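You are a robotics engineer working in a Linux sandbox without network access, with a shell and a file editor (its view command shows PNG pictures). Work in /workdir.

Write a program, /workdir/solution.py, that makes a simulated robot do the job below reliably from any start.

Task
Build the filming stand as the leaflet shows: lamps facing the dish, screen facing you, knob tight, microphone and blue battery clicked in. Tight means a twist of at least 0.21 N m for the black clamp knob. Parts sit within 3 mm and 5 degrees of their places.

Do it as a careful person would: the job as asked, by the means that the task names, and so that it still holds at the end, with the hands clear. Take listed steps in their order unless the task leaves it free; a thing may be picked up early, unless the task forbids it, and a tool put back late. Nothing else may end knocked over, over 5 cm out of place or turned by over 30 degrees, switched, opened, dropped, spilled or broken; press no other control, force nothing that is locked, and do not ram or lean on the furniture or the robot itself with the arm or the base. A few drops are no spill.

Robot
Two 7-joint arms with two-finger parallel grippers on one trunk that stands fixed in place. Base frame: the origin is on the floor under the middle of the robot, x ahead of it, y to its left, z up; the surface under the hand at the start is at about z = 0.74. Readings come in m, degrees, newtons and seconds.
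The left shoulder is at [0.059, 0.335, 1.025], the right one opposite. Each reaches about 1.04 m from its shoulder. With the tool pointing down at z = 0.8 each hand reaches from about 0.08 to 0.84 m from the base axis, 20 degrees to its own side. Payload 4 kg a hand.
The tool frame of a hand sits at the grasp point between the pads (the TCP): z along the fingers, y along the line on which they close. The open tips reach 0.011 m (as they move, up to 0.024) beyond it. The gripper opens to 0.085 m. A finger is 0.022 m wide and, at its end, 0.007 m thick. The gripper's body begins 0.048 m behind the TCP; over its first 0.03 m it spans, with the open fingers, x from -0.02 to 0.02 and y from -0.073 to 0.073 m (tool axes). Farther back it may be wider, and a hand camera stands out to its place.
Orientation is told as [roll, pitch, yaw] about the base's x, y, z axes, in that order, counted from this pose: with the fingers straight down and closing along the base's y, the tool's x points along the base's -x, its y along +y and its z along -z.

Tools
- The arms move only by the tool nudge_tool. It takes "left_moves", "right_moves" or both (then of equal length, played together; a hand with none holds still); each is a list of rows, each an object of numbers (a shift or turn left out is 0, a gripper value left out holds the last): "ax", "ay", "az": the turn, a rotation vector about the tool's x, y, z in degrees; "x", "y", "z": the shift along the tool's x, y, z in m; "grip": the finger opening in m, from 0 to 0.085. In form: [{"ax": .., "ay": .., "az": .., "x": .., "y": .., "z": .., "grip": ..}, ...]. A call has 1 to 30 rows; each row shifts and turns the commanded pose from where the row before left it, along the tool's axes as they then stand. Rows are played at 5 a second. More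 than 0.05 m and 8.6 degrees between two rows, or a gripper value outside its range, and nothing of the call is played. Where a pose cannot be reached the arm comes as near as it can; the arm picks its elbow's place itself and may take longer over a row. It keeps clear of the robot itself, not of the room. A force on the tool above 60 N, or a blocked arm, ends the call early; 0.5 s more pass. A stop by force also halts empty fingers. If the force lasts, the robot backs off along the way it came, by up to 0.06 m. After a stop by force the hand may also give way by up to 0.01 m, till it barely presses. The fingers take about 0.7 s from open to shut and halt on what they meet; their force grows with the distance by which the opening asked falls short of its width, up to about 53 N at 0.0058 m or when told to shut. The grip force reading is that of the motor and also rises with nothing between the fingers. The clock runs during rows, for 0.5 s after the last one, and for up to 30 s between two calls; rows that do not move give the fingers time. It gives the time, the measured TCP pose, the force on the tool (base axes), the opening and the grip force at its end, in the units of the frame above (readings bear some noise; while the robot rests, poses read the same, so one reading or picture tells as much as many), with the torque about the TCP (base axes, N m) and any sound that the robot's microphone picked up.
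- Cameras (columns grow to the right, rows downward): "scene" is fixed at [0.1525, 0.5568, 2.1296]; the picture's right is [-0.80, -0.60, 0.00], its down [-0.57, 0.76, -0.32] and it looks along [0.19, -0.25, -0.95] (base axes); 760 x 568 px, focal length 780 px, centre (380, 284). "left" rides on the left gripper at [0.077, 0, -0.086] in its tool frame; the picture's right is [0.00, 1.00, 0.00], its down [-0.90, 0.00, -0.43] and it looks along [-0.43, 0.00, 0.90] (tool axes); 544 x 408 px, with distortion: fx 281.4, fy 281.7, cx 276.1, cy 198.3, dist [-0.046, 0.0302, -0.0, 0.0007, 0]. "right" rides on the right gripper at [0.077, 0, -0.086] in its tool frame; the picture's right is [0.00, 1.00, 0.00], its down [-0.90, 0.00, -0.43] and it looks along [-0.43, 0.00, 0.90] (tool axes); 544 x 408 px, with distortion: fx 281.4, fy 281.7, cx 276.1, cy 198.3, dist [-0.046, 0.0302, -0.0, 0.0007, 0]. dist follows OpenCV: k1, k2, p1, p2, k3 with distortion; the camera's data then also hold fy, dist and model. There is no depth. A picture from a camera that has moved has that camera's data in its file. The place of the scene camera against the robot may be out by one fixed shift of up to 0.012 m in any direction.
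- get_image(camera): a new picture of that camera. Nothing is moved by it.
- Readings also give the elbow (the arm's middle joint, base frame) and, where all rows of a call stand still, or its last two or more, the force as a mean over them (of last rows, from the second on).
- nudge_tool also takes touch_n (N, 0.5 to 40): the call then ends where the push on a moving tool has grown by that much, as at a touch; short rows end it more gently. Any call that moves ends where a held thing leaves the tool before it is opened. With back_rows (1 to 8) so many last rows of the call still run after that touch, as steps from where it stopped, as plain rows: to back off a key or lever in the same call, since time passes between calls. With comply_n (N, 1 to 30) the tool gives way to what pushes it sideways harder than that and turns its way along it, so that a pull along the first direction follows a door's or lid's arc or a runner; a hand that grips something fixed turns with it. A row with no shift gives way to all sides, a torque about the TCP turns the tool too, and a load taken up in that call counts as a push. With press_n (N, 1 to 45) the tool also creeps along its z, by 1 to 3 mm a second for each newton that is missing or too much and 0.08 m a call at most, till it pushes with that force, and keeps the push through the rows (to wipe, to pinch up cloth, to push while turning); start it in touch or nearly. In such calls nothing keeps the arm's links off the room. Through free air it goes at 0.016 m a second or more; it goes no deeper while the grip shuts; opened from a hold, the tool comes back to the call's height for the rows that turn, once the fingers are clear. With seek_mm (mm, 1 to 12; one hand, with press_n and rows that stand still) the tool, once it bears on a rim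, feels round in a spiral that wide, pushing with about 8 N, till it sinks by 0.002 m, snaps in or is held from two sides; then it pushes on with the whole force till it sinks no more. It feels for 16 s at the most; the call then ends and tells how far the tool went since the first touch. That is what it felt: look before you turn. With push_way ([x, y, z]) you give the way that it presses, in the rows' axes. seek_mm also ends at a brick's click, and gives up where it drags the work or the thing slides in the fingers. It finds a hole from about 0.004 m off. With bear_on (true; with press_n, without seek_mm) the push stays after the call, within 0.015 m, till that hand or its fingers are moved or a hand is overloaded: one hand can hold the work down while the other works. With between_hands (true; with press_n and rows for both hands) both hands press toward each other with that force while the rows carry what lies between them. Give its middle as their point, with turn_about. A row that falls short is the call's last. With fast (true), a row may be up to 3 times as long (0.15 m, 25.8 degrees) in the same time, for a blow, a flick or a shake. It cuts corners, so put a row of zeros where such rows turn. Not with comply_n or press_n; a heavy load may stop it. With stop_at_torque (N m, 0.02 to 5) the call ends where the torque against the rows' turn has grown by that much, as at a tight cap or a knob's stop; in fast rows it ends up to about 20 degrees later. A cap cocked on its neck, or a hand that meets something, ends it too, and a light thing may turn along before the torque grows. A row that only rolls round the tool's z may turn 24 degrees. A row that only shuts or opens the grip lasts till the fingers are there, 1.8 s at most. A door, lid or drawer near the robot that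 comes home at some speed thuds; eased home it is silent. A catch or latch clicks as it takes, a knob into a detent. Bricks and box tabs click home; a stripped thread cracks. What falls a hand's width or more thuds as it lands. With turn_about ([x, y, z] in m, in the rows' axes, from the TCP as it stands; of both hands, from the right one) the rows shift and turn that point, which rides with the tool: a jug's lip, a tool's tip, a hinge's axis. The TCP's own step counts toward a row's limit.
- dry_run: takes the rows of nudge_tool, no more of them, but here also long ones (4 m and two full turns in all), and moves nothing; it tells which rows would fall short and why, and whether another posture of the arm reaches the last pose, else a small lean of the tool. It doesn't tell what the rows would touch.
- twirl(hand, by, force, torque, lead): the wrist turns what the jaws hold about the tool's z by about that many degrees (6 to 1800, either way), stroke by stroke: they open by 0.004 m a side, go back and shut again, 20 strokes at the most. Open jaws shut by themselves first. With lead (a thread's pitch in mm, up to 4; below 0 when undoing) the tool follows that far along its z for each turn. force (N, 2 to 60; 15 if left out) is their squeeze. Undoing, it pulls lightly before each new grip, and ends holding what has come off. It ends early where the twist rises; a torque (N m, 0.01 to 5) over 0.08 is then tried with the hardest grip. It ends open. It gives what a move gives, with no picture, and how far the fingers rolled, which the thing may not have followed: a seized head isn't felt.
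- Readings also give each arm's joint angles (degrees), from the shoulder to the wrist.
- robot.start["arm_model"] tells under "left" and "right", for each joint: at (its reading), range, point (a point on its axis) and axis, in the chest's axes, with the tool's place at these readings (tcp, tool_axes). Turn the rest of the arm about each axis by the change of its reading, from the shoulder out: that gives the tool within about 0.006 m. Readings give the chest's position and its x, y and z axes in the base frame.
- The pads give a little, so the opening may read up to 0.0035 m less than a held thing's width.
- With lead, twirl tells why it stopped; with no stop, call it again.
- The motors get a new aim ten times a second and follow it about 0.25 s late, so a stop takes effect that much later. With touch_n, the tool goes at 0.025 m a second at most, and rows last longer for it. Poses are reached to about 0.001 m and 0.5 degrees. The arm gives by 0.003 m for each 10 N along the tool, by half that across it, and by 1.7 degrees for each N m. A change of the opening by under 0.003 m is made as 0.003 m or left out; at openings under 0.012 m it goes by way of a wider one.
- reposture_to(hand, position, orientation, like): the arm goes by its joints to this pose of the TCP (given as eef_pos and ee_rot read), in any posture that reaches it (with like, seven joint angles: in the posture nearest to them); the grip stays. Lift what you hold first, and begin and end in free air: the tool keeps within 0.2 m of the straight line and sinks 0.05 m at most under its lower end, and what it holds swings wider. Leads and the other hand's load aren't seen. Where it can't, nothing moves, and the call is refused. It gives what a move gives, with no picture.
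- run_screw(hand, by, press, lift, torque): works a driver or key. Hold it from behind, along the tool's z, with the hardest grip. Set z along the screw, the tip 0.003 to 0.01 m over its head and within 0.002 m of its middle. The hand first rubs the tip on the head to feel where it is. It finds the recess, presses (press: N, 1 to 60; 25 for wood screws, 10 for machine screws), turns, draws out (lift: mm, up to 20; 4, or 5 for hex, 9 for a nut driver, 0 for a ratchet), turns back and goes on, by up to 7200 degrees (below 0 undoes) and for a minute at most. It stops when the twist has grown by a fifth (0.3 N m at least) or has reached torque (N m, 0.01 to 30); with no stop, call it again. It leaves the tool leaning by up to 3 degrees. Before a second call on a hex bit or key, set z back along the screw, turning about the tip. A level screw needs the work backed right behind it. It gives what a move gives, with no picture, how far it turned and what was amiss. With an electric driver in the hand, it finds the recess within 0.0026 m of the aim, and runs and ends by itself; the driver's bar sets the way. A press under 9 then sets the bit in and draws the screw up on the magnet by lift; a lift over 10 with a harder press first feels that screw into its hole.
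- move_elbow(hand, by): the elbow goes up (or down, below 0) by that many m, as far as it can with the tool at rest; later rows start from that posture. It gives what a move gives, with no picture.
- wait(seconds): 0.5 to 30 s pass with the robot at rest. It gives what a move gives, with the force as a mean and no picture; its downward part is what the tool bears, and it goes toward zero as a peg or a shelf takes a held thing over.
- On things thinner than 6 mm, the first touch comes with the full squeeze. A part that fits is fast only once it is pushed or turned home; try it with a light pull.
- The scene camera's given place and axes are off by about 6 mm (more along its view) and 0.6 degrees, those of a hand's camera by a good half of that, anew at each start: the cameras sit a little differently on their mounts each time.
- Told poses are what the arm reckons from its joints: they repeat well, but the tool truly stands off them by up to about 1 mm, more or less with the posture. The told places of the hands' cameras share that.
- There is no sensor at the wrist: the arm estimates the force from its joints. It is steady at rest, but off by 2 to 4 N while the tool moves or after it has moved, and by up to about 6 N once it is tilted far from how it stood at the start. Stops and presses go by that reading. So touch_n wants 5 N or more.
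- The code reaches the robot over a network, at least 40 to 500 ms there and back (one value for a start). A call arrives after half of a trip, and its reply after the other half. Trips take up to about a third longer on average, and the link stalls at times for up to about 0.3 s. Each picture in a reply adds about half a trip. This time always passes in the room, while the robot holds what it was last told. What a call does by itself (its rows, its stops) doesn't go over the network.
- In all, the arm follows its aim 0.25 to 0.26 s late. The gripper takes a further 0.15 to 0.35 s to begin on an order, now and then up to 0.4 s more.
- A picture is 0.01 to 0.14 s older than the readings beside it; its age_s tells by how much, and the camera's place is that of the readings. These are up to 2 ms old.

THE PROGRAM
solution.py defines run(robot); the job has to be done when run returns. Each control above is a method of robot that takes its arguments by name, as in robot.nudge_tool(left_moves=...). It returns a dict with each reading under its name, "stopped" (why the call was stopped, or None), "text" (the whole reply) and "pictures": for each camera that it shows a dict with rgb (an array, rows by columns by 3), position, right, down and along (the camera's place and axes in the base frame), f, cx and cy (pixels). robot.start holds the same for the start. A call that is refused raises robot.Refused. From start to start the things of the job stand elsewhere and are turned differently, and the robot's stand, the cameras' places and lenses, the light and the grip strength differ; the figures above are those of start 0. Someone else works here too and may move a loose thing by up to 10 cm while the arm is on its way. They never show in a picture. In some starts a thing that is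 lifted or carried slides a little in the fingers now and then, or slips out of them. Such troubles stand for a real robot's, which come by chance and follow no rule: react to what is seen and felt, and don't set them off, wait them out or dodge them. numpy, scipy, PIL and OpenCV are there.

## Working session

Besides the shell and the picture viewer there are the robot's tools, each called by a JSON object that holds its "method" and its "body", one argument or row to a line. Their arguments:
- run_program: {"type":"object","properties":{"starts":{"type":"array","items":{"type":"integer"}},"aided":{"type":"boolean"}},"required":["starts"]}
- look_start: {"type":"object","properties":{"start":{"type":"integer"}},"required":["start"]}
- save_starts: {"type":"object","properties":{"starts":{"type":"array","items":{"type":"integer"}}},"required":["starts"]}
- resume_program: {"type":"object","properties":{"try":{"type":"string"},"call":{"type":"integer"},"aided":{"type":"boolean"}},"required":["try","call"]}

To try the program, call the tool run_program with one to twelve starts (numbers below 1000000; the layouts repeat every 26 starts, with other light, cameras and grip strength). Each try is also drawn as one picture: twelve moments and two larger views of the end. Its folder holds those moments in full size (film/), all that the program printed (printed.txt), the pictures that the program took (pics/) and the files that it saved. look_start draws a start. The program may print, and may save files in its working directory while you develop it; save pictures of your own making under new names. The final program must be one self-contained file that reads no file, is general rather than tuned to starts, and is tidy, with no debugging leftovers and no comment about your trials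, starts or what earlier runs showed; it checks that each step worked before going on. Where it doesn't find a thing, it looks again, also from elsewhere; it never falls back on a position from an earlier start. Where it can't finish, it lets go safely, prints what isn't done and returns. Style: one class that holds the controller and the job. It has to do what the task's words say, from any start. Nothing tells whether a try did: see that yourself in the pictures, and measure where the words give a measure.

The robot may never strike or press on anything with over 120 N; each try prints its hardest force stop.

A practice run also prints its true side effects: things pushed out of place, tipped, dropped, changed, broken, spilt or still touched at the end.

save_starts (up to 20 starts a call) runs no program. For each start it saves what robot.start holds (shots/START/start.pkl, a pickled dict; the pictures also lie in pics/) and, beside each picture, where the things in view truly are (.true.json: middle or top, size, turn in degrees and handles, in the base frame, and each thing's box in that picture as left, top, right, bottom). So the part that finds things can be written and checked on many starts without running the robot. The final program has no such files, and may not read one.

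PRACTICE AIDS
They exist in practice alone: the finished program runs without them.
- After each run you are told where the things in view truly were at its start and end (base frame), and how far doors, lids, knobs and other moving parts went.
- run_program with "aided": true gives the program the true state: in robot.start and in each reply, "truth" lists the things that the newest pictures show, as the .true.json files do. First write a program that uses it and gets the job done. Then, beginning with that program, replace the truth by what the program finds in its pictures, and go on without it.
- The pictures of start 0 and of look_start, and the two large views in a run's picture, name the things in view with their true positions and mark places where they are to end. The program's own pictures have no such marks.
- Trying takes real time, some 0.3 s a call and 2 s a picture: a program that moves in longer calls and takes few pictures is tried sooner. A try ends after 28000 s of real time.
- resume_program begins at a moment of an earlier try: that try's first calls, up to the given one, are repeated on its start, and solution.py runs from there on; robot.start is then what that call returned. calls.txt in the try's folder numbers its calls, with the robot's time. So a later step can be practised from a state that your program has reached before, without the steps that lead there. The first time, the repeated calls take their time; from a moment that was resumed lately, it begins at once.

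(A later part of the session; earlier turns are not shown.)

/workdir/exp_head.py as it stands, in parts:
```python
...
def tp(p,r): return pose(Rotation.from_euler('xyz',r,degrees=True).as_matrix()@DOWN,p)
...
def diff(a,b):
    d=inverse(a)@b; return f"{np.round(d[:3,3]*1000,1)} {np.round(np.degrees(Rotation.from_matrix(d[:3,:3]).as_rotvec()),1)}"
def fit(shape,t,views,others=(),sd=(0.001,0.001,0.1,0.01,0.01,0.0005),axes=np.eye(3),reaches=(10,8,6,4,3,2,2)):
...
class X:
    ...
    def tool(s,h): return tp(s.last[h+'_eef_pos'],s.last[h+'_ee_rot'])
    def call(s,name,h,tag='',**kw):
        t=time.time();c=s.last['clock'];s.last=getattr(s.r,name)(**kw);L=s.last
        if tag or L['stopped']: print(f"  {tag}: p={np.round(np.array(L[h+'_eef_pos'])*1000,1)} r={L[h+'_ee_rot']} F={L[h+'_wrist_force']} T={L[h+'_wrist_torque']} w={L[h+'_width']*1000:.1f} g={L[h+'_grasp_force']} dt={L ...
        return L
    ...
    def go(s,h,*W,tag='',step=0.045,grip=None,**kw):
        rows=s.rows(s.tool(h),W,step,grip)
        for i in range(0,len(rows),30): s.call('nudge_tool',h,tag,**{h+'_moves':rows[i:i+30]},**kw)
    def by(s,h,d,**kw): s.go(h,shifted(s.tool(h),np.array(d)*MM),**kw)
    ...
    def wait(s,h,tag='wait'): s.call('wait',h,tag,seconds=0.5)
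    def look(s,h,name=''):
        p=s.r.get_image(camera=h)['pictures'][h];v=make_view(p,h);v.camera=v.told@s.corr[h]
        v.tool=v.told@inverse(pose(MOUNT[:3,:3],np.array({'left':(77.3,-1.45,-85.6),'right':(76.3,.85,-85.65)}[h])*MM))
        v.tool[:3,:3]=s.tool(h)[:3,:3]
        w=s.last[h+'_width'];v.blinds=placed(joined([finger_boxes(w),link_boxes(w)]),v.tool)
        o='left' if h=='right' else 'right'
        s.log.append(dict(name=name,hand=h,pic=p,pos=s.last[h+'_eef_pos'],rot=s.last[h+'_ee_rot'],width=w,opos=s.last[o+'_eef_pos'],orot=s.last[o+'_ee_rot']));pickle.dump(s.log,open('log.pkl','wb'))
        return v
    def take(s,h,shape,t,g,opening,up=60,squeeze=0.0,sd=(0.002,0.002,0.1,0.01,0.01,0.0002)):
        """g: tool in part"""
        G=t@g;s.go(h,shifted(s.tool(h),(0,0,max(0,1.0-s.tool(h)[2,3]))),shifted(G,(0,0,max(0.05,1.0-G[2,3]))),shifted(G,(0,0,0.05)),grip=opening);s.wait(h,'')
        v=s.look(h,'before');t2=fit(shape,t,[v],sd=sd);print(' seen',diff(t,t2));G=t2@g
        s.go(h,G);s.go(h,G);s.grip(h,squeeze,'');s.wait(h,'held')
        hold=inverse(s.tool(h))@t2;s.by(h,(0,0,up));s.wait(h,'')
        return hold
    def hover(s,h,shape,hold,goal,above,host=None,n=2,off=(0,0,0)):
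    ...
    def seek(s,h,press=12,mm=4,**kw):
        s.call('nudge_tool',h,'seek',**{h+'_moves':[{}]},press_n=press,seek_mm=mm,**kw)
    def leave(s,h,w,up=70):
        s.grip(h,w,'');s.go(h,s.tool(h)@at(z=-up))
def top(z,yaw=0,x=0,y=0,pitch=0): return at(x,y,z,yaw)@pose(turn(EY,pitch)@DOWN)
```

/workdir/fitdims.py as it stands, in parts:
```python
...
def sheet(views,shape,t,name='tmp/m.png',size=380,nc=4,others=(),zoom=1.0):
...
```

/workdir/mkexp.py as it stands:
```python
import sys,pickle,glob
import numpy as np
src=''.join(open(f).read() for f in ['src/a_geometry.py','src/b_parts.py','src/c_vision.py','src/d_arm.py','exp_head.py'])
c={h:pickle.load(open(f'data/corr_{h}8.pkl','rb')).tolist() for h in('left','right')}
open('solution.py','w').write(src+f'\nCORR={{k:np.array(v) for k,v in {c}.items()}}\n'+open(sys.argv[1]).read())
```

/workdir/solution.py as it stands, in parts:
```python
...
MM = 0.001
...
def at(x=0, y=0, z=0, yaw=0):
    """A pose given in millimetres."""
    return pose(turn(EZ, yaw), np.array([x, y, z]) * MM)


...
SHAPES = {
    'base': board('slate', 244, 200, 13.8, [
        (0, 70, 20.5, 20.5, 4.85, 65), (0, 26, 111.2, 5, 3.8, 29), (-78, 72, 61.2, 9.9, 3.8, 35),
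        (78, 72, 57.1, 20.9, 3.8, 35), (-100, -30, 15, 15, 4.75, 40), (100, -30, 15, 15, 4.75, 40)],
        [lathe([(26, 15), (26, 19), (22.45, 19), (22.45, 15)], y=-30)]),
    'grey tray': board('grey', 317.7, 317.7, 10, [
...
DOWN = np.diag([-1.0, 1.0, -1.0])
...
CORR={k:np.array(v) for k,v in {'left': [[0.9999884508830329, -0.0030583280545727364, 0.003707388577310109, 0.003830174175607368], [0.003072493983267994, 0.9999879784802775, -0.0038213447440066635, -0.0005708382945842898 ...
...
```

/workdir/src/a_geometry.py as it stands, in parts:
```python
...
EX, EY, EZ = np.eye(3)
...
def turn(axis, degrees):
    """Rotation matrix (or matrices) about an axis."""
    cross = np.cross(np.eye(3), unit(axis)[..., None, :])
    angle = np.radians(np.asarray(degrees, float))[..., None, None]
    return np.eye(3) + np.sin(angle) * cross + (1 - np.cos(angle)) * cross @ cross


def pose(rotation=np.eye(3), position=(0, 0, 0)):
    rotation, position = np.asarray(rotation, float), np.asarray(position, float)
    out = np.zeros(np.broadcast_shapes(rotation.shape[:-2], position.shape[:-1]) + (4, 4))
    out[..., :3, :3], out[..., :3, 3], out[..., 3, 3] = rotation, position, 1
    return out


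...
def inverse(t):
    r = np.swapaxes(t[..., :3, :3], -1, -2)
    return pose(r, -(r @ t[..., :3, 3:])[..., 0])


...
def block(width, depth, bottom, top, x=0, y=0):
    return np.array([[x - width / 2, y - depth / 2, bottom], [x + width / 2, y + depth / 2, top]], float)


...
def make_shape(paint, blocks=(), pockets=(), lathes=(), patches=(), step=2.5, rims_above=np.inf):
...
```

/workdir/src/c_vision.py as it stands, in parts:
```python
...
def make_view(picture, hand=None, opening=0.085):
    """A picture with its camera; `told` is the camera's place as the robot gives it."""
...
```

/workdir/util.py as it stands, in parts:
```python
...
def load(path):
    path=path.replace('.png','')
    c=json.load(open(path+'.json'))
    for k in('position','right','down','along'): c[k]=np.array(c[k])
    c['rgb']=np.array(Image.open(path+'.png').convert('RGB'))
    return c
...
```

{"method": "run_program", "body": {
  "starts": [8]
}}

```text
start 8: the program ran to its end; ended at 242 s after 142 calls; force stops 0; side effects: none; picture: runs/009_start8/film.png
truly, at the start (base frame, m): camera stand base middle [0.567, -0.02, 0.772], turned -95.0 degrees; small tasting dish middle [0.424, 0.214, 0.763], turned 165.0 degrees; white reflector card middle [0.61, 0.365, 0.79], turned -91.0 degrees; blue monitor middle [0.608, 0.21, 0.807], turned -91.0 degrees; white power bank middle [0.751, 0.259, 0.782], turned 94.0 degrees; square column middle [0.69, 0.394, 0.843], turned -91.0 degrees; red boom middle [0.514, 0.323, 0.766], turned 179.0 degrees; small black camera middle [0.528, -0.333, 0.773], turned -75.0 degrees; orange windshield middle [0.641, -0.403, 0.768], turned -107.0 degrees; lamp stalk middle [0.689, 0.309, 0.795], turned -91.0 degrees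; grey lamp head middle [0.562, -0.205, 0.775], turned 176.0 degrees; yellow lamp battery middle [0.417, -0.155, 0.76], turned 71.0 degrees; lamp diffuser middle [0.693, -0.23, 0.781], turned -90.0 degrees; lamp stalk middle [0.688, 0.249, 0.795], turned -91.0 degrees; grey lamp head middle [0.615, -0.528, 0.758], turned -13.0 degrees; yellow lamp battery middle [0.72, -0.533, 0.746], turned 170.0 degrees
truly, at the end (base frame, m): camera stand base middle [0.497, -0.018, 0.772], turned -96.0 degrees; small tasting dish middle [0.424, 0.214, 0.763], turned 165.0 degrees; white reflector card middle [0.525, -0.021, 0.795], turned -96.0 degrees; blue monitor middle [0.577, 0.052, 0.812], turned -96.0 degrees; white power bank middle [0.751, 0.259, 0.782], turned 94.0 degrees; square column middle [0.567, -0.025, 0.848], turned -96.0 degrees; red boom middle [0.514, 0.323, 0.766], turned 179.0 degrees; small black camera middle [0.528, -0.333, 0.773], turned -75.0 degrees; orange windshield middle [0.641, -0.403, 0.768], turned -107.0 degrees; lamp stalk middle [0.478, 0.084, 0.8], turned -95.0 degrees; grey lamp head middle [0.562, -0.205, 0.775], turned 176.0 degrees; yellow lamp battery middle [0.417, -0.155, 0.76], turned 71.0 degrees; lamp diffuser middle [0.693, -0.23, 0.781], turned -90.0 degrees; lamp stalk middle [0.457, -0.114, 0.8], turned -96.0 degrees; grey lamp head middle [0.615, -0.528, 0.758], turned -13.0 degrees; yellow lamp battery middle [0.72, -0.533, 0.746], turned 170.0 degrees
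 seek: p=[577.7  51.3 865.9] r=[-0.1, -0.3, 85.8] F=[4.0, 7.2, 8.9] T=[0.17, 0.35, -0.77] w=9.3 g=41.6 dt=17.1/19.5 stop= the left tool went since the first touch: [-0.0008, 0.0007, -0.0002]
== stalk
 seen [ 0.   1.1 -0. ] [0. 0. 1.]
  held: p=[689.  249.2 838.3] r=[-0.3, 0.2, 89.8] F=[0.7, 0.0, 0.6] T=[0.12, 0.08, -0.11] w=14.1 g=41.8 dt=1.1/1.2 stop= 
 host [-0.1 -0.2 -0.2] [-0.  0. -0.]
 in hand [-0.2 -0.  -0. ] [-0.4  0.2  0.1] to goal [-0.2  1.6  8.6] [-0.6  0.3  0.4]
 in hand [-0.1 -0.   0. ] [-0.   0.1  0. ] to goal [2.  1.4 0.5] [ 0.  -0.2 -0. ]
  down: p=[ 458.4 -116.5  868.4] r=[-0.8, 0.3, 83.7] F=[-1.2, 1.3, 0.1] T=[-0.08, -0.19, 0.1] w=14.1 g=42.2 dt=1.5/1.2 stop=e on the tool changed by as much as was asked 
  seek: p=[ 459.1 -114.5  843.3] r=[0.6, 0.5, 84.1] F=[0.8, 1.2, 0.3] T=[-0.09, 0.32, 0.13] w=14.1 g=41.5 dt=6.0/6.1 stop=nk and bears again, or is held from two sides the left tool went since the first touch: [0.0005, 0.0021, -0.0249]
== stalk
 seen [-0.3  0.3 -0. ] [-0.   0.   2.4]
  held: p=[689.4 309.2 836.2] r=[0.1, 0.2, 91.5] F=[0.4, -1.1, -0.6] T=[0.17, -0.08, 0.13] w=14.1 g=41.2 dt=1.1/1.2 stop= 
 host [-0.1  0.  -0.4] [ 0.  -0.1  0. ]
 in hand [-0.   0.2 -0.4] [0.  0.3 0. ] to goal [-0.9 -0.6  7.4] [0.  0.7 0.1]
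 in hand [-0.1 -0.1 -0. ] [-0.3  0.1  0.1] to goal [-0.3 -0.1  0.5] [-0.2  0.1 -0.3]
  down: p=[478.3  84.2 841.3] r=[-0.1, 0.5, 84.3] F=[-0.2, 1.5, 1.2] T=[0.02, -0.21, 0.23] w=14.1 g=41.8 dt=3.0/3.1 stop=e on the tool changed by as much as was asked 
  seek: p=[479.8  85.5 841.2] r=[0.3, 1.9, 84.5] F=[-4.9, -4.3, 6.6] T=[-0.51, 0.42, -0.1] w=14.1 g=41.8 dt=17.3/18.1 stop= the left tool went since the first touch: [0.0013, 0.0017, 0.0]
== column
 seen [ 0.1 -0.1 -0. ] [-0.  0.  1.]
  held: p=[690.3 393.5 915.7] r=[0.1, 0.0, 90.1] F=[0.1, 1.3, -2.0] T=[-0.21, 0.02, -0.01] w=20.1 g=42.0 dt=1.1/1.2 stop= 
 host [ 0.1  0.1 -0.3] [0. 0. 0.]
 in hand [ 1.8  0.2 -0.4] [-0.  -0.5 -0.1] to goal [1.4 0.1 7.6] [-0.  -0.5 -0.3]
 in hand [ 0.1  0.  -0.1] [-0.  -0.1 -0. ] to goal [-0.2 -0.5 -0. ] [-0.2  0.2  0.2]
  down: p=[567.5 -26.6 972.5] r=[-0.3, -0.5, 83.9] F=[-0.2, 1.9, -0.7] T=[-0.07, -0.09, 0.14] w=20.1 g=41.6 dt=1.3/1.2 stop=e on the tool changed by as much as was asked 
  seek: p=[565.9 -24.9 922.7] r=[-0.6, 0.0, 83.8] F=[12.0, -10.5, 4.4] T=[-0.09, -0.15, -0.04] w=20.1 g=42.5 dt=20.4/24.9 stop= the left tool went since the first touch: [-0.0015, 0.0013, -0.0003]
base [498.3 -19.  740.3] [  0.1  -0.  -96. ] 1798926686.13986
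```

```bash
cd /workdir; cat runs/009_start8/printed.txt | cut -c1-260
```

```text
== base 1798926450.5473878
 seen [ 0.2 -0.1  0.1] [ 0.1 -0.1  0. ]
  held: p=[637.  -28.  802.6] r=[-0.2, 0.4, 84.6] F=[3.6, -1.9, 1.0] T=[0.16, 0.49, -0.15] w=30.3 g=41.3 dt=1.1/1.0 stop= 
  drag: p=[574.8 -23.  803.3] r=[-0.7, 0.2, 84.7] F=[12.6, 1.2, -0.1] T=[0.36, 0.08, -0.09] w=30.3 g=42.2 dt=2.2/2.2 stop= 
  wait: p=[573.6 -23.1 803.5] r=[-0.5, 0.1, 84.7] F=[10.5, 3.8, -0.9] T=[-0.42, 0.31, -0.49] w=30.3 g=42.1 dt=1.1/1.1 stop= 
  up: p=[568.9 -23.8 803.7] r=[-0.2, 0.0, 84.5] F=[9.1, 2.4, -5.8] T=[0.01, 0.74, -0.14] w=30.3 g=41.2 dt=1.1/1.1 stop= 
  up: p=[567.3 -23.6 805.3] r=[-0.2, 0.0, 84.5] F=[5.3, 0.9, -12.6] T=[-0.03, -0.2, 0.01] w=30.3 g=42.0 dt=1.0/0.8 stop= 
  up: p=[565.9 -26.3 809.9] r=[-1.0, 0.0, 84.2] F=[-1.8, 1.7, -19.8] T=[0.07, -0.99, -0.03] w=30.3 g=41.4 dt=1.1/1.2 stop= 
  up: p=[563.8 -25.6 810.1] r=[-0.7, -0.1, 84.4] F=[-0.2, -1.5, -20.0] T=[0.17, -1.37, 0.06] w=30.3 g=42.0 dt=1.1/1.0 stop= 
  up: p=[562.8 -24.4 809.7] r=[-0.3, -0.2, 84.4] F=[1.5, 2.1, -18.5] T=[-0.6, -0.6, 0.09] w=30.9 g=41.7 dt=1.1/0.9 stop= 
  down: p=[567.6 -27.  804.8] r=[0.4, 0.1, 84.2] F=[1.1, 3.7, -0.8] T=[-0.06, 0.48, -0.05] w=30.3 g=41.4 dt=2.4/2.1 stop= 
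  wait: p=[567.6 -27.  804.8] r=[0.4, 0.2, 84.2] F=[1.2, 3.7, -0.3] T=[0.01, 0.3, -0.02] w=30.3 g=41.5 dt=1.1/0.9 stop= 
base [-0.   0.5  0.3] [ 0.1 -0.  -0.2] [498.3 -19.  740.3] [  0.1  -0.  -96. ]
== card
 seen [-0.  -0.3  0. ] [-0.   0.   0.6]
  held: p=[609.3 365.6 830.9] r=[-0.2, 0.0, 89.5] F=[2.6, 1.2, -1.6] T=[-0.07, 0.26, 0.02] w=3.9 g=37.9 dt=1.1/1.4 stop= 
 host [ 0.  -0.2 -0.1] [ 0.1  0.  -0. ]
 in hand [ 0.5  0.4 -0.2] [ 0.2 -0.  -0.7] to goal [0.7 0.8 6.6] [ 0.1  0.1 -0.5]
 in hand [ 0.   0.2 -0.1] [ 0.2  0.  -0.1] to goal [0.1 0.9 0.9] [ 0.1  0.1 -0.3]
  down: p=[523.2 -20.4 841.6] r=[-0.5, 0.3, 84.4] F=[1.5, -1.6, 0.8] T=[0.17, 0.05, 0.15] w=3.9 g=37.6 dt=1.9/2.4 stop=e on the tool changed by as much as was asked 
  seek: p=[525.7 -20.5 841.2] r=[1.2, -0.4, 82.2] F=[-0.2, -2.5, 6.2] T=[0.26, 0.41, 0.93] w=4.5 g=38.2 dt=17.2/22.0 stop= the left tool went since the first touch: [0.0022, -0.0003, -0.0003]
== monitor
 seen [-0.3  0.5 -0. ] [0.  0.  0.5]
  held: p=[608.4 210.2 861.1] r=[0.0, -0.1, 89.2] F=[0.5, 1.1, 0.7] T=[-0.14, 0.1, 0.06] w=9.3 g=41.6 dt=1.0/1.3 stop= 
 host [ 0.2 -0.3 -0.1] [ 0.1 -0.   0. ]
 in hand [ 0.   0.  -0.8] [ 0.1 -0.  -0.2] to goal [0.1 0.9 7.7] [ 0.1 -0.2  0. ]
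 in hand [-0.1  0.3 -0.1] [ 0.1  0.1 -0.4] to goal [ 1.3  1.8 -0.3] [ 0.2 -0.1 -0.3]
  down: p=[578.4  50.6 866.5] r=[0.3, -0.5, 84.0] F=[-1.0, 4.0, 3.1] T=[0.12, 0.0, 0.13] w=8.7 g=41.8 dt=2.4/2.4 stop= 
  seek: p=[577.7  51.3 865.9] r=[-0.1, -0.3, 85.8] F=[4.0, 7.2, 8.9] T=[0.17, 0.35, -0.77] w=9.3 g=41.6 dt=17.1/19.5 stop= the left tool went since the first touch: [-0.0008, 0.0007, -0.0002]
== stalk
 seen [ 0.   1.1 -0. ] [0. 0. 1.]
  held: p=[689.  249.2 838.3] r=[-0.3, 0.2, 89.8] F=[0.7, 0.0, 0.6] T=[0.12, 0.08, -0.11] w=14.1 g=41.8 dt=1.1/1.2 stop= 
 host [-0.1 -0.2 -0.2] [-0.  0. -0.]
 in hand [-0.2 -0.  -0. ] [-0.4  0.2  0.1] to goal [-0.2  1.6  8.6] [-0.6  0.3  0.4]
 in hand [-0.1 -0.   0. ] [-0.   0.1  0. ] to goal [2.  1.4 0.5] [ 0.  -0.2 -0. ]
  down: p=[ 458.4 -116.5  868.4] r=[-0.8, 0.3, 83.7] F=[-1.2, 1.3, 0.1] T=[-0.08, -0.19, 0.1] w=14.1 g=42.2 dt=1.5/1.2 stop=e on the tool changed by as much as was asked 
  seek: p=[ 459.1 -114.5  843.3] r=[0.6, 0.5, 84.1] F=[0.8, 1.2, 0.3] T=[-0.09, 0.32, 0.13] w=14.1 g=41.5 dt=6.0/6.1 stop=nk and bears again, or is held from two sides the left tool went since the first touch: [0.0005, 0.0021, -0.0249]
== stalk
 seen [-0.3  0.3 -0. ] [-0.   0.   2.4]
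  held: p=[689.4 309.2 836.2] r=[0.1, 0.2, 91.5] F=[0.4, -1.1, -0.6] T=[0.17, -0.08, 0.13] w=14.1 g=41.2 dt=1.1/1.2 stop= 
 host [-0.1  0.  -0.4] [ 0.  -0.1  0. ]
 in hand [-0.   0.2 -0.4] [0.  0.3 0. ] to goal [-0.9 -0.6  7.4] [0.  0.7 0.1]
 in hand [-0.1 -0.1 -0. ] [-0.3  0.1  0.1] to goal [-0.3 -0.1  0.5] [-0.2  0.1 -0.3]
  down: p=[478.3  84.2 841.3] r=[-0.1, 0.5, 84.3] F=[-0.2, 1.5, 1.2] T=[0.02, -0.21, 0.23] w=14.1 g=41.8 dt=3.0/3.1 stop=e on the tool changed by as much as was asked 
  seek: p=[479.8  85.5 841.2] r=[0.3, 1.9, 84.5] F=[-4.9, -4.3, 6.6] T=[-0.51, 0.42, -0.1] w=14.1 g=41.8 dt=17.3/18.1 stop= the left tool went since the first touch: [0.0013, 0.0017, 0.0]
== column
 seen [ 0.1 -0.1 -0. ] [-0.  0.  1.]
  held: p=[690.3 393.5 915.7] r=[0.1, 0.0, 90.1] F=[0.1, 1.3, -2.0] T=[-0.21, 0.02, -0.01] w=20.1 g=42.0 dt=1.1/1.2 stop= 
 host [ 0.1  0.1 -0.3] [0. 0. 0.]
 in hand [ 1.8  0.2 -0.4] [-0.  -0.5 -0.1] to goal [1.4 0.1 7.6] [-0.  -0.5 -0.3]
 in hand [ 0.1  0.  -0.1] [-0.  -0.1 -0. ] to goal [-0.2 -0.5 -0. ] [-0.2  0.2  0.2]
  down: p=[567.5 -26.6 972.5] r=[-0.3, -0.5, 83.9] F=[-0.2, 1.9, -0.7] T=[-0.07, -0.09, 0.14] w=20.1 g=41.6 dt=1.3/1.2 stop=e on the tool changed by as much as was asked 
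  seek: p=[565.9 -24.9 922.7] r=[-0.6, 0.0, 83.8] F=[12.0, -10.5, 4.4] T=[-0.09, -0.15, -0.04] w=20.1 g=42.5 dt=20.4/24.9 stop= the left tool went since the first touch: [-0.0015, 0.0013, -0.0003]
base [498.3 -19.  740.3] [  0.1  -0.  -96. ] 1798926686.13986
```

```bash
cd /workdir
cat >> exp_head.py <<'E'
def put(x,h,shape,hold,goal,depth,host,w,push=10):
    hold=x.hover(h,shape,hold,goal,depth+3,host)
    x.by(h,(0,0,-depth-7),tag='down',touch_n=push,step=0.003);print('   rest',diff(goal,x.tool(h)@hold))
    if (x.tool(h)@hold)[2,3]-goal[2,3]>depth*MM*0.7: x.seek(h,mm=3);print('   rest',diff(goal,x.tool(h)@hold))
    x.look(h,'in');return hold
def showit(x,h,name,n=0):
    o='left' if h=='right' else 'right';s=1 if h=='left' else -1;yaw=90 if h=='right' else 270
    T=x.tool(h);T[2,3]=1.08;x.go(h,T)
    for p,dx,dy in((-75,0,0),(-55,0,0),(-75,0.05,0)):
        x.go(h,tp([0.40+dx,-0.06*s+n*s,1.08],[0,p,yaw]));x.wait(h,'');x.look(o,name)
    x.go(h,tp([0.40,0.0,1.08],[0,0,yaw]))
E
cat > tmp/e2.py <<'E'
def run(robot):
    x=X(robot,CORR);h='left';S=SHAPES
    B=at(498.3,-19,740,-96);host=(S['base'],B)
    x.go(h,tp([0.45,0.2,1.1],[0,0,90]));x.go(h,tp([0.45,0.2,1.1],[0,0,180]))
    x.go('right',tp([0.40,-0.3,1.12],[0,0,0]),tp([0.40,-0.2,1.12],[0,-55,30]))
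    print(x.last['text'])
    x.call('reposture_to','right','rep',hand='right',position=[0.40,-0.21,1.12],orientation=[0,-55,90])
    print('== boom')
    hold=x.take(h,S['boom'],at(514,323,750,179),top(30,90,0,32.5),0.06)
    showit(x,h,'boom')
    x.go('right',tp([0.40,-0.35,1.12],[0,-55,90]))
    x.go(h,tp([0.42,0.0,1.06],[0,0,180]))
    G=B@at(0,37.5,159,0);put(x,h,S['boom'],hold,G,42,(S['column'],B@at(0,70,15)),0.06);x.leave(h,0.06,50)
    v=x.look(h,'boomin');G2=fit(S['boom'],G,[v],sd=(.01,.01,.02,.002,.002,.004),reaches=(6,5,4,3,2,2));print('boom on base',diff(B,G2))
    print('== knob')
    hold=x.take(h,S['knob'],at(440,378,750,-90),top(25,270),0.05)
    x.go('right',tp([0.40,-0.21,1.12],[0,-55,90]))
    showit(x,h,'knob')
    x.go('right',tp([0.40,-0.35,1.12],[0,-55,90]))
    x.go(h,tp([0.42,0.0,1.06],[0,0,180]))
    K=B@at(0,70,191,0)
    hold=x.hover(h,S['knob'],hold,K,13,(S['boom'],G2))
    x.by(h,(0,0,-15),tag='down',touch_n=6,step=0.002);print('   rest',diff(K,x.tool(h)@hold));x.look(h,'in')
    for k in range(3):
        x.call('twirl',h,'twirl',hand=h,by=1800,force=20,torque=0.3,lead=1.25);x.look(h,'tw')
        if x.last['stopped']: break
    print(x.last['text'])
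    x.leave(h,0.05,40);x.look(h,'knobin')
E
python mkexp.py tmp/e2.py; python -c "
from solution import *
B=at(498.3,-19,740,-96)
def y(T): return Rotation.from_matrix(T[:3,:3]@DOWN).as_euler('xyz',degrees=True)
print(y(at(514,323,750,179)@top(30,90,0,32.5)),y(B@top(30,90)),y(at(440,378,750,-90)@top(25,270)),y(B@top(25,270)))"; tail -3 runs/009_start8/calls.txt | cut -c1-200
```

```text
[  0.   0. -91.] [ 0.  0. -6.] [  0.   0. 180.] [  0.   0. 174.]
140 239.2 s get_image
141 240.9 s nudge_tool
142 241.9 s nudge_tool
```

```bash
cd /workdir; python - <<'E'
s=open('tmp/e2.py').read()
s=s.replace("""    x.go(h,tp([0.42,0.0,1.06],[0,0,180]))
    G=""","""    x.go(h,tp([0.42,0.0,1.06],[0,0,180]),tp([0.42,0.0,1.06],[0,0,60]))
    G=""").replace("""    print('== knob')
""","""    print('== knob');x.go(h,tp([0.45,0.1,1.06],[0,0,90]))
""").replace("""    x.go('right',tp([0.40,-0.3,1.12],[0,0,0]),tp([0.40,-0.2,1.12],[0,-55,30]))
    print(x.last['text'])
""","")
open('tmp/e2.py','w').write(s)
E
python mkexp.py tmp/e2.py
```

```text
(no output)
```

{"method": "resume_program", "body": {
  "try": "009_start8",
  "call": 142
}}

```text
start 8: the program ran to its end; ended at 378 s after 77 calls; force stops 0; side effects: none; picture: runs/010_start8/film.png
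truly, at the start (base frame, m): camera stand base middle [0.567, -0.02, 0.772], turned -95.0 degrees; small tasting dish middle [0.424, 0.214, 0.763], turned 165.0 degrees; white reflector card middle [0.61, 0.365, 0.79], turned -91.0 degrees; blue monitor middle [0.608, 0.21, 0.807], turned -91.0 degrees; white power bank middle [0.751, 0.259, 0.782], turned 94.0 degrees; square column middle [0.69, 0.394, 0.843], turned -91.0 degrees; red boom middle [0.514, 0.323, 0.766], turned 179.0 degrees; small black camera middle [0.528, -0.333, 0.773], turned -75.0 degrees; orange windshield middle [0.641, -0.403, 0.768], turned -107.0 degrees; lamp stalk middle [0.689, 0.309, 0.795], turned -91.0 degrees; grey lamp head middle [0.562, -0.205, 0.775], turned 176.0 degrees; yellow lamp battery middle [0.417, -0.155, 0.76], turned 71.0 degrees; lamp diffuser middle [0.693, -0.23, 0.781], turned -90.0 degrees; lamp stalk middle [0.688, 0.249, 0.795], turned -91.0 degrees; grey lamp head middle [0.615, -0.528, 0.758], turned -13.0 degrees; yellow lamp battery middle [0.72, -0.533, 0.746], turned 170.0 degrees
truly, at the end (base frame, m): camera stand base middle [0.497, -0.018, 0.772], turned -96.0 degrees; small tasting dish middle [0.424, 0.214, 0.763], turned 165.0 degrees; white reflector card middle [0.525, -0.021, 0.795], turned -96.0 degrees; blue monitor middle [0.577, 0.052, 0.812], turned -96.0 degrees; white power bank middle [0.751, 0.259, 0.782], turned 94.0 degrees; square column middle [0.567, -0.025, 0.848], turned -96.0 degrees; red boom middle [0.57, 0.01, 0.93], turned 174.0 degrees; small black camera middle [0.528, -0.333, 0.773], turned -75.0 degrees; orange windshield middle [0.641, -0.403, 0.768], turned -107.0 degrees; lamp stalk middle [0.478, 0.084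, 0.8], turned -95.0 degrees; grey lamp head middle [0.562, -0.205, 0.775], turned 176.0 degrees; yellow lamp battery middle [0.417, -0.155, 0.76], turned 71.0 degrees; lamp stalk middle [0.457, -0.114, 0.8], turned -96.0 degrees; grey lamp head middle [0.615, -0.528, 0.758], turned -13.0 degrees; yellow lamp battery middle [0.72, -0.533, 0.746], turned 170.0 degrees; lamp diffuser middle [0.693, -0.32, 0.781], turned -90.0 degrees
  rep: p=[ 399.9 -209.9 1120. ] r=[-0.1, -55.1, 90.4] F=[-2.0, 1.7, -0.5] T=[-0.07, -0.09, -0.22] w=85.2 g=0.0 dt=10.7/5.6 stop= 
== boom
 seen [-0.6 -0.4  0. ] [-0.1 -0.   0.5]
  held: p=[514.3 291.  779.1] r=[-0.1, 0.0, -90.5] F=[0.3, 0.2, 0.8] T=[-0.06, 0.01, 0.1] w=33.9 g=41.8 dt=1.1/1.7 stop= 
 host [0. 0. 0.] [0. 0. 0.]
 in hand [0.  0.  0.4] [-0.4  0.2  0.1] to goal [1.  0.2 9. ] [-0.3 -0.  -0.3]
 in hand [-0.1 -0.   0. ] [-0.   0.2 -0. ] to goal [-0.3  0.3 -0.3] [0.1 0.5 0.2]
  down: p=[568.1 -27.5 954.5] r=[-0.3, -0.3, -6.4] F=[0.4, 0.1, -0.3] T=[0.12, 0.07, 0.07] w=33.9 g=41.6 dt=2.7/3.6 stop=e on the tool changed by as much as was asked 
   rest [ 0.9  0.6 26.6] [-0.2  0.2 -0.3]
boom on base [  0.4  37.9 158. ] [-0.1 -0.1 -0.6]
== knob
 seen [-3.5 -1.   0. ] [ 0. -0.  0.]
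  held: p=[439.5 381.2 775.2] r=[0.1, 0.3, 179.9] F=[-0.6, 1.5, -1.7] T=[-0.17, -0.15, -0.02] w=32.1 g=41.6 dt=1.1/1.1 stop= 
 host [ 0.3 -0.2  0.1] [ 0.  -0.   0.1]
 in hand [ 0.2 -0.5 -0.2] [ 0.2 -0.1  0. ] to goal [-1.8  3.1 13.7] [ 1.  -0.  -0.2]
 in hand [ 0.1 -0.1 -0.1] [ 0.3 -0.   0. ] to goal [-1.6  2.8 12.7] [0.8 0.2 0.1]
  down: p=[573.4 -26.5 981.1] r=[0.7, 1.1, 174.1] F=[1.5, 1.3, 2.0] T=[-0.12, 0.18, 0.04] w=32.1 g=41.2 dt=1.4/2.0 stop=e on the tool changed by as much as was asked 
   rest [-0.1  4.7 24.7] [ 1.3 -0.7  0.2]
  twirl: p=[573.3 -27.1 978.7] r=[0.0, 1.5, 153.7] F=[1.0, 0.7, 1.0] T=[-0.04, 0.23, 0.01] w=0.0 g=33.7 dt=24.5/28.8 stop=n nothing heard: thud|fingers rolled: 200.0|strokes: 2
clock: 375.7
left_eef_pos: [0.5733, -0.0271, 0.9787]
left_ee_rot: [0.0, 1.5, 153.7]
left_wrist_force: [1.0, 0.7, 1.0]
left_mean force: [0.82, 0.82, 0.96]
left_wrist_torque: [-0.04, 0.23, 0.01]
left_width: 0.0
left_grasp_force: 33.7
left_joint angles: [36.1, 46.2, 3.5, 48.8, -2.3, 83.6, -7.2]
left_elbow: [0.3089, 0.155, 1.3161]
right_eef_pos: [0.4009, -0.3495, 1.1211]
right_ee_rot: [0.0, -55.1, 89.9]
right_wrist_force: [-2.1, 1.5, -0.4]
right_mean force: [-2.02, 1.49, -0.25]
right_wrist_torque: [0.0, 0.13, -0.29]
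right_width: 0.0852
right_grasp_force: 0.0
right_joint angles: [-34.0, 20.3, 6.8, 92.6, -42.5, 106.2, -46.2]
right_elbow: [0.1779, -0.4159, 1.419]
chest position: [0.0001, -0.0001, 1.0249]
chest axes: [[1.0, 0.0, 0.0], [0.0, 1.0, 0.0], [0.0, 0.0, 1.0]]
heard: thud
fingers rolled: 200.0
strokes: 2
stopped: the grip shut on nothing
```

```bash
cd /workdir; ls runs; cat runs/010*/printed.txt | cut -c1-330 | head -30
```

```text
003_start0
004_start0
005_start8
006_start8
007_start8
008_start8
009_start8
010_start8
  rep: p=[ 399.9 -209.9 1120. ] r=[-0.1, -55.1, 90.4] F=[-2.0, 1.7, -0.5] T=[-0.07, -0.09, -0.22] w=85.2 g=0.0 dt=10.7/5.6 stop= 
== boom
 seen [-0.6 -0.4  0. ] [-0.1 -0.   0.5]
  held: p=[514.3 291.  779.1] r=[-0.1, 0.0, -90.5] F=[0.3, 0.2, 0.8] T=[-0.06, 0.01, 0.1] w=33.9 g=41.8 dt=1.1/1.7 stop= 
 host [0. 0. 0.] [0. 0. 0.]
 in hand [0.  0.  0.4] [-0.4  0.2  0.1] to goal [1.  0.2 9. ] [-0.3 -0.  -0.3]
 in hand [-0.1 -0.   0. ] [-0.   0.2 -0. ] to goal [-0.3  0.3 -0.3] [0.1 0.5 0.2]
  down: p=[568.1 -27.5 954.5] r=[-0.3, -0.3, -6.4] F=[0.4, 0.1, -0.3] T=[0.12, 0.07, 0.07] w=33.9 g=41.6 dt=2.7/3.6 stop=e on the tool changed by as much as was asked 
   rest [ 0.9  0.6 26.6] [-0.2  0.2 -0.3]
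boom on base [  0.4  37.9 158. ] [-0.1 -0.1 -0.6]
== knob
 seen [-3.5 -1.   0. ] [ 0. -0.  0.]
  held: p=[439.5 381.2 775.2] r=[0.1, 0.3, 179.9] F=[-0.6, 1.5, -1.7] T=[-0.17, -0.15, -0.02] w=32.1 g=41.6 dt=1.1/1.1 stop= 
 host [ 0.3 -0.2  0.1] [ 0.  -0.   0.1]
 in hand [ 0.2 -0.5 -0.2] [ 0.2 -0.1  0. ] to goal [-1.8  3.1 13.7] [ 1.  -0.  -0.2]
 in hand [ 0.1 -0.1 -0.1] [ 0.3 -0.   0. ] to goal [-1.6  2.8 12.7] [0.8 0.2 0.1]
  down: p=[573.4 -26.5 981.1] r=[0.7, 1.1, 174.1] F=[1.5, 1.3, 2.0] T=[-0.12, 0.18, 0.04] w=32.1 g=41.2 dt=1.4/2.0 stop=e on the tool changed by as much as was asked 
   rest [-0.1  4.7 24.7] [ 1.3 -0.7  0.2]
  twirl: p=[573.3 -27.1 978.7] r=[0.0, 1.5, 153.7] F=[1.0, 0.7, 1.0] T=[-0.04, 0.23, 0.01] w=0.0 g=33.7 dt=24.5/28.8 stop=n nothing heard: thud|fingers rolled: 200.0|strokes: 2
clock: 375.7
left_eef_pos: [0.5733, -0.0271, 0.9787]
left_ee_rot: [0.0, 1.5, 153.7]
left_wrist_force: [1.0, 0.7, 1.0]
left_mean force: [0.82, 0.82, 0.96]
left_wrist_torque: [-0.04, 0.23, 0.01]
left_width: 0.0
left_grasp_force: 33.7
left_joint angles: [36.1, 46.2, 3.5, 48.8, -2.3, 83.6, -7.2]
left_elbow: [0.3089, 0.155, 1.3161]
right_eef_pos: [0.4009, -0.3495, 1.1211]
```

```bash
cd /workdir; cat > tmp/crop.py <<'E'
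import pickle,sys,numpy as np,cv2
from PIL import Image
L=pickle.load(open(f'runs/{sys.argv[1]}/log.pkl','rb'))
if len(sys.argv)==2: print([(i,e['name']) for i,e in enumerate(L)]);sys.exit()
T=[]
for a in sys.argv[2:]:
    a=[int(k) for k in a.split(',')];im=L[a[0]]['pic']['rgb'];cx,cy,r=(a[1:]+[272,204,204][len(a)-1:])
    z=400/(2*r);M=np.array([[z,0,-(cx-r)*z],[0,z,-(cy-r)*z]]);T.append(cv2.warpAffine(np.ascontiguousarray(im),M,(400,400),flags=cv2.INTER_CUBIC))
nc=4
while len(T)%nc:T.append(T[0]*0)
Image.fromarray(np.vstack([np.hstack(T[i:i+nc]) for i in range(0,len(T),nc)])).save('tmp/m.png')
E
python tmp/crop.py 010_start8; python tmp/crop.py 010_start8 1 2 3 5 6 7 9 10 11 13 14 15
```

```text
[(0, 'before'), (1, 'boom'), (2, 'boom'), (3, 'boom'), (4, 'hover'), (5, 'hover'), (6, 'in'), (7, 'boomin'), (8, 'before'), (9, 'knob'), (10, 'knob'), (11, 'knob'), (12, 'hover'), (13, 'hover'), (14, 'in'), (15, 'tw'), (16, 'knobin')]
```

View /workdir/tmp/m.png

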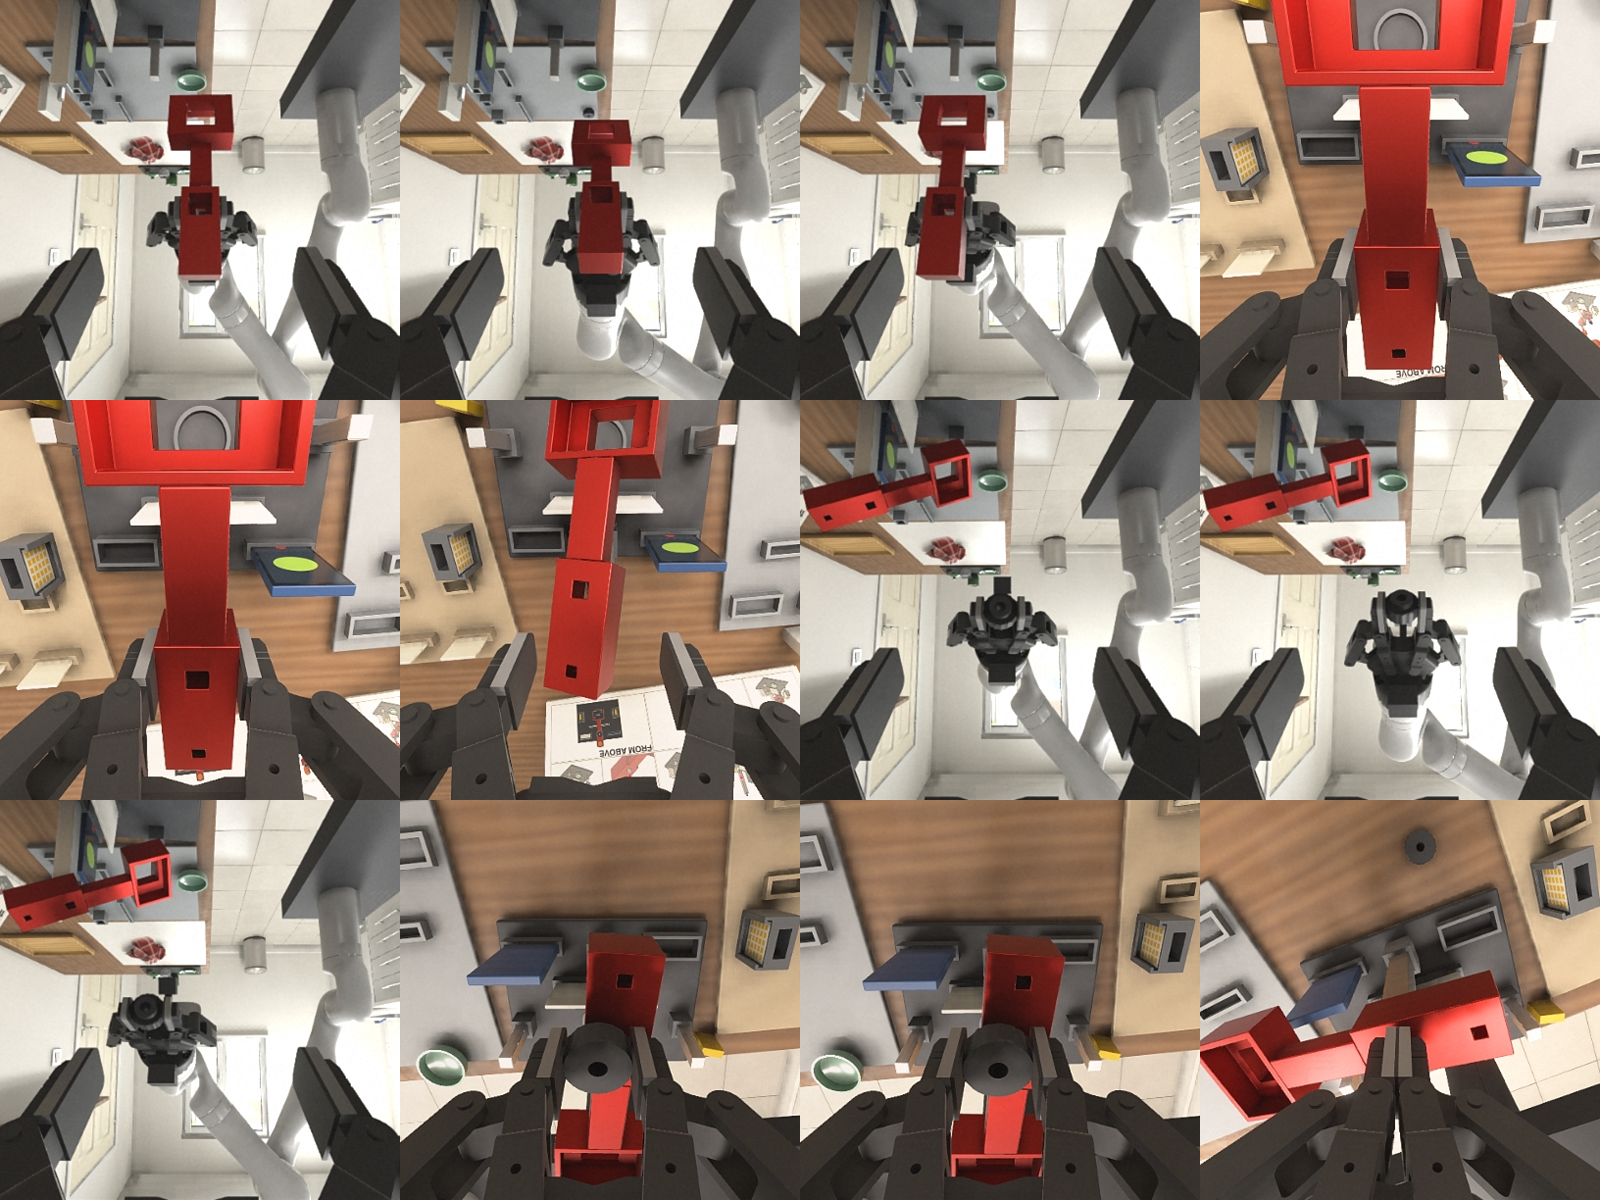

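```bash
cd /workdir; cat > tmp/fu.py <<'E'
from tmp.fp import *
exec(open('src/d_arm.py').read())
tp=lambda p,r:pose(Rotation.from_euler('xyz',r,degrees=True).as_matrix()@DOWN,p)
def held(run,idx):
    L=pickle.load(open(f'runs/{run}/log.pkl','rb'));V=[]
    for i in idx:
        e=L[i];v=make_view(e['pic'],e['hand']);v.told=inverse(tp(e['opos'],e['orot']))@v.told;V.append(v)
    return V
def top(z,yaw=0,x=0,y=0,pitch=0): return at(x,y,z,yaw)@pose(turn(EY,pitch)@DOWN)
def boom2(sw,sd,sy,sz): return make_shape('red', [block(34, 77, 0, 32, 0, 54.5), block(21.7, 58.7, 16.5, 31.3, 0, -13.35), block(66, 49.6, 0, 31, 0, -67.5)],
                       [block(57.7, 41.8, 13.2, 33, 0, -67.5), block(29.4, 29.4, -1, 33, 0, -67.5), block(9.8, 9.8, -1, 33, 0, 32.5),
                        block(sw, sd, -1, sz, 0, sy)])
if __name__=='__main__':
    V=held('010_start8',[1,2,3]);d=dict(sw=21,sd=21,sy=32.5,sz=26)
    d,t,_,J=fit(V,boom2,d,list(d),inverse(top(29,90,0,32.5)),cr,jit=(0.003,0.002),prior=2)
    sheet(V,boom2(**d),t,size=500,nc=3,zoom=1.3)
E
python tmp/fu.py
```

```text
pose [33.05 -0.39 27.16] [-179.84   -0.41  -90.07] medres 0.16 jit [0.23 0.5  0.15 0.32 0.05 0.26]
sw=20.71? sd=20.43? sy=32.88 sz=25.14?
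```

View /workdir/tmp/m.png

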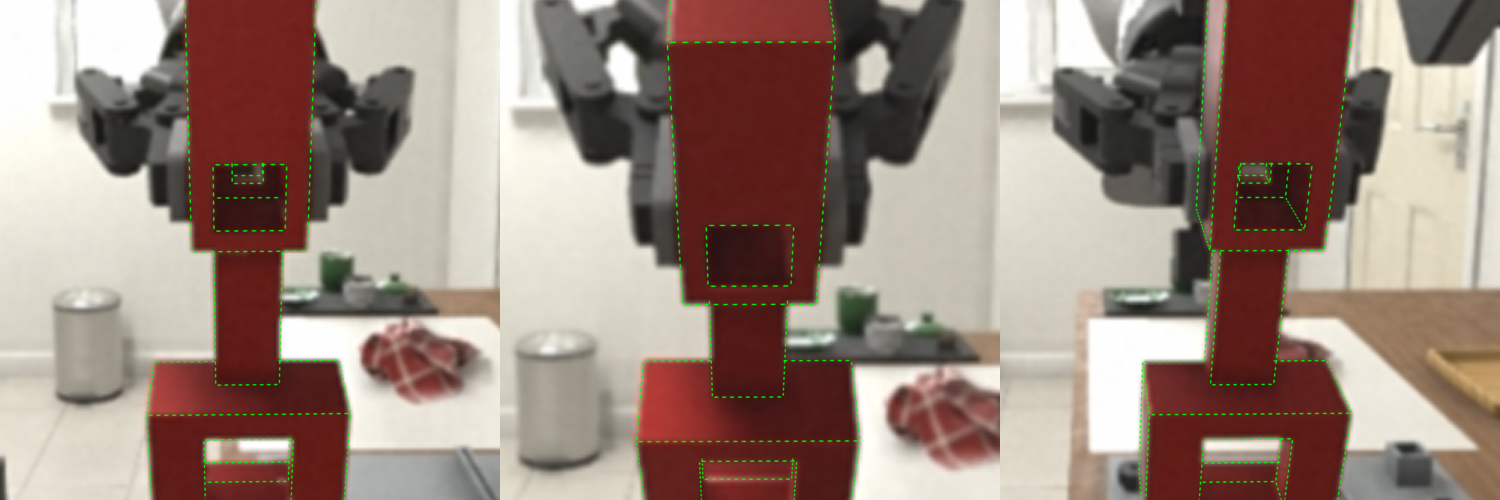

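```bash
cd /workdir; sed -i 's/>depth\*MM\*0.7/>4*MM/' exp_head.py; cat > tmp/e2.py <<'E'
def run(robot):
    x=X(robot,CORR);h='left';S=SHAPES
    B=at(498.3,-19,740,-96);host=(S['base'],B)
    x.go(h,tp([0.45,0.2,1.1],[0,0,90]));x.go(h,tp([0.45,0.2,1.1],[0,0,180]))
    print('== boom')
    hold=x.take(h,S['boom'],at(514,323,750,179),top(30,90,0,32.5),0.06)
    x.go(h,tp([0.45,0.25,1.06],[0,0,270]),tp([0.42,0.0,1.06],[0,0,180]),tp([0.42,0.0,1.06],[0,0,60]))
    G=B@at(0,37.5,159,0);put(x,h,S['boom'],hold,G,42,None,0.06);x.leave(h,0.06,50)
    v=x.look(h,'boomin');G2=fit(S['boom'],G,[v],sd=(.01,.01,.02,.002,.002,.004),reaches=(6,5,4,3,2,2));print('boom on base',diff(B,G2))
    print('== knob');x.go(h,tp([0.45,0.1,1.06],[0,0,90]))
    hold=x.take(h,S['knob'],at(440,381,750,-90),top(25,270),0.05)
    K=G2@at(0,32.5,32,0)
    hold=x.hover(h,S['knob'],hold,K,13,(S['boom'],G2))
    x.by(h,(0,0,-15),tag='down',touch_n=6,step=0.002);print('   rest',diff(K,x.tool(h)@hold));x.look(h,'in')
    for k in range(3):
        x.call('twirl',h,'twirl',hand=h,by=1800,force=20,torque=0.3,lead=1.25);x.look(h,'tw')
        if 'nothing' in (x.last['stopped'] or '') or 'tw' in (x.last['stopped'] or '') or 'tor' in (x.last['stopped'] or ''): break
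    print(x.last['stopped'])
    x.leave(h,0.05,40);x.look(h,'knobin')
    x.go(h,tp([0.45,0.2,1.1],[0,0,200]));x.go(h,tp([0.40,0.21,1.12],[0,-55,270]))
    h='right';print('== head')
    x.go(h,tp([0.45,-0.25,1.06],[0,0,-90]))
    hold=x.take(h,S['head'],at(562,-205,750,176),top(47,90),0.085)
    x.go(h,tp([0.45,-0.25,1.06],[0,0,-90]),tp([0.42,-0.1,1.06],[0,0,-180]));showit(x,h,'head')
    x.go('left',tp([0.40,0.35,1.12],[0,-55,270]))
    x.go(h,tp([0.42,-0.1,1.06],[0,0,-180]))
E
python mkexp.py tmp/e2.py
```

```text
(no output)
```

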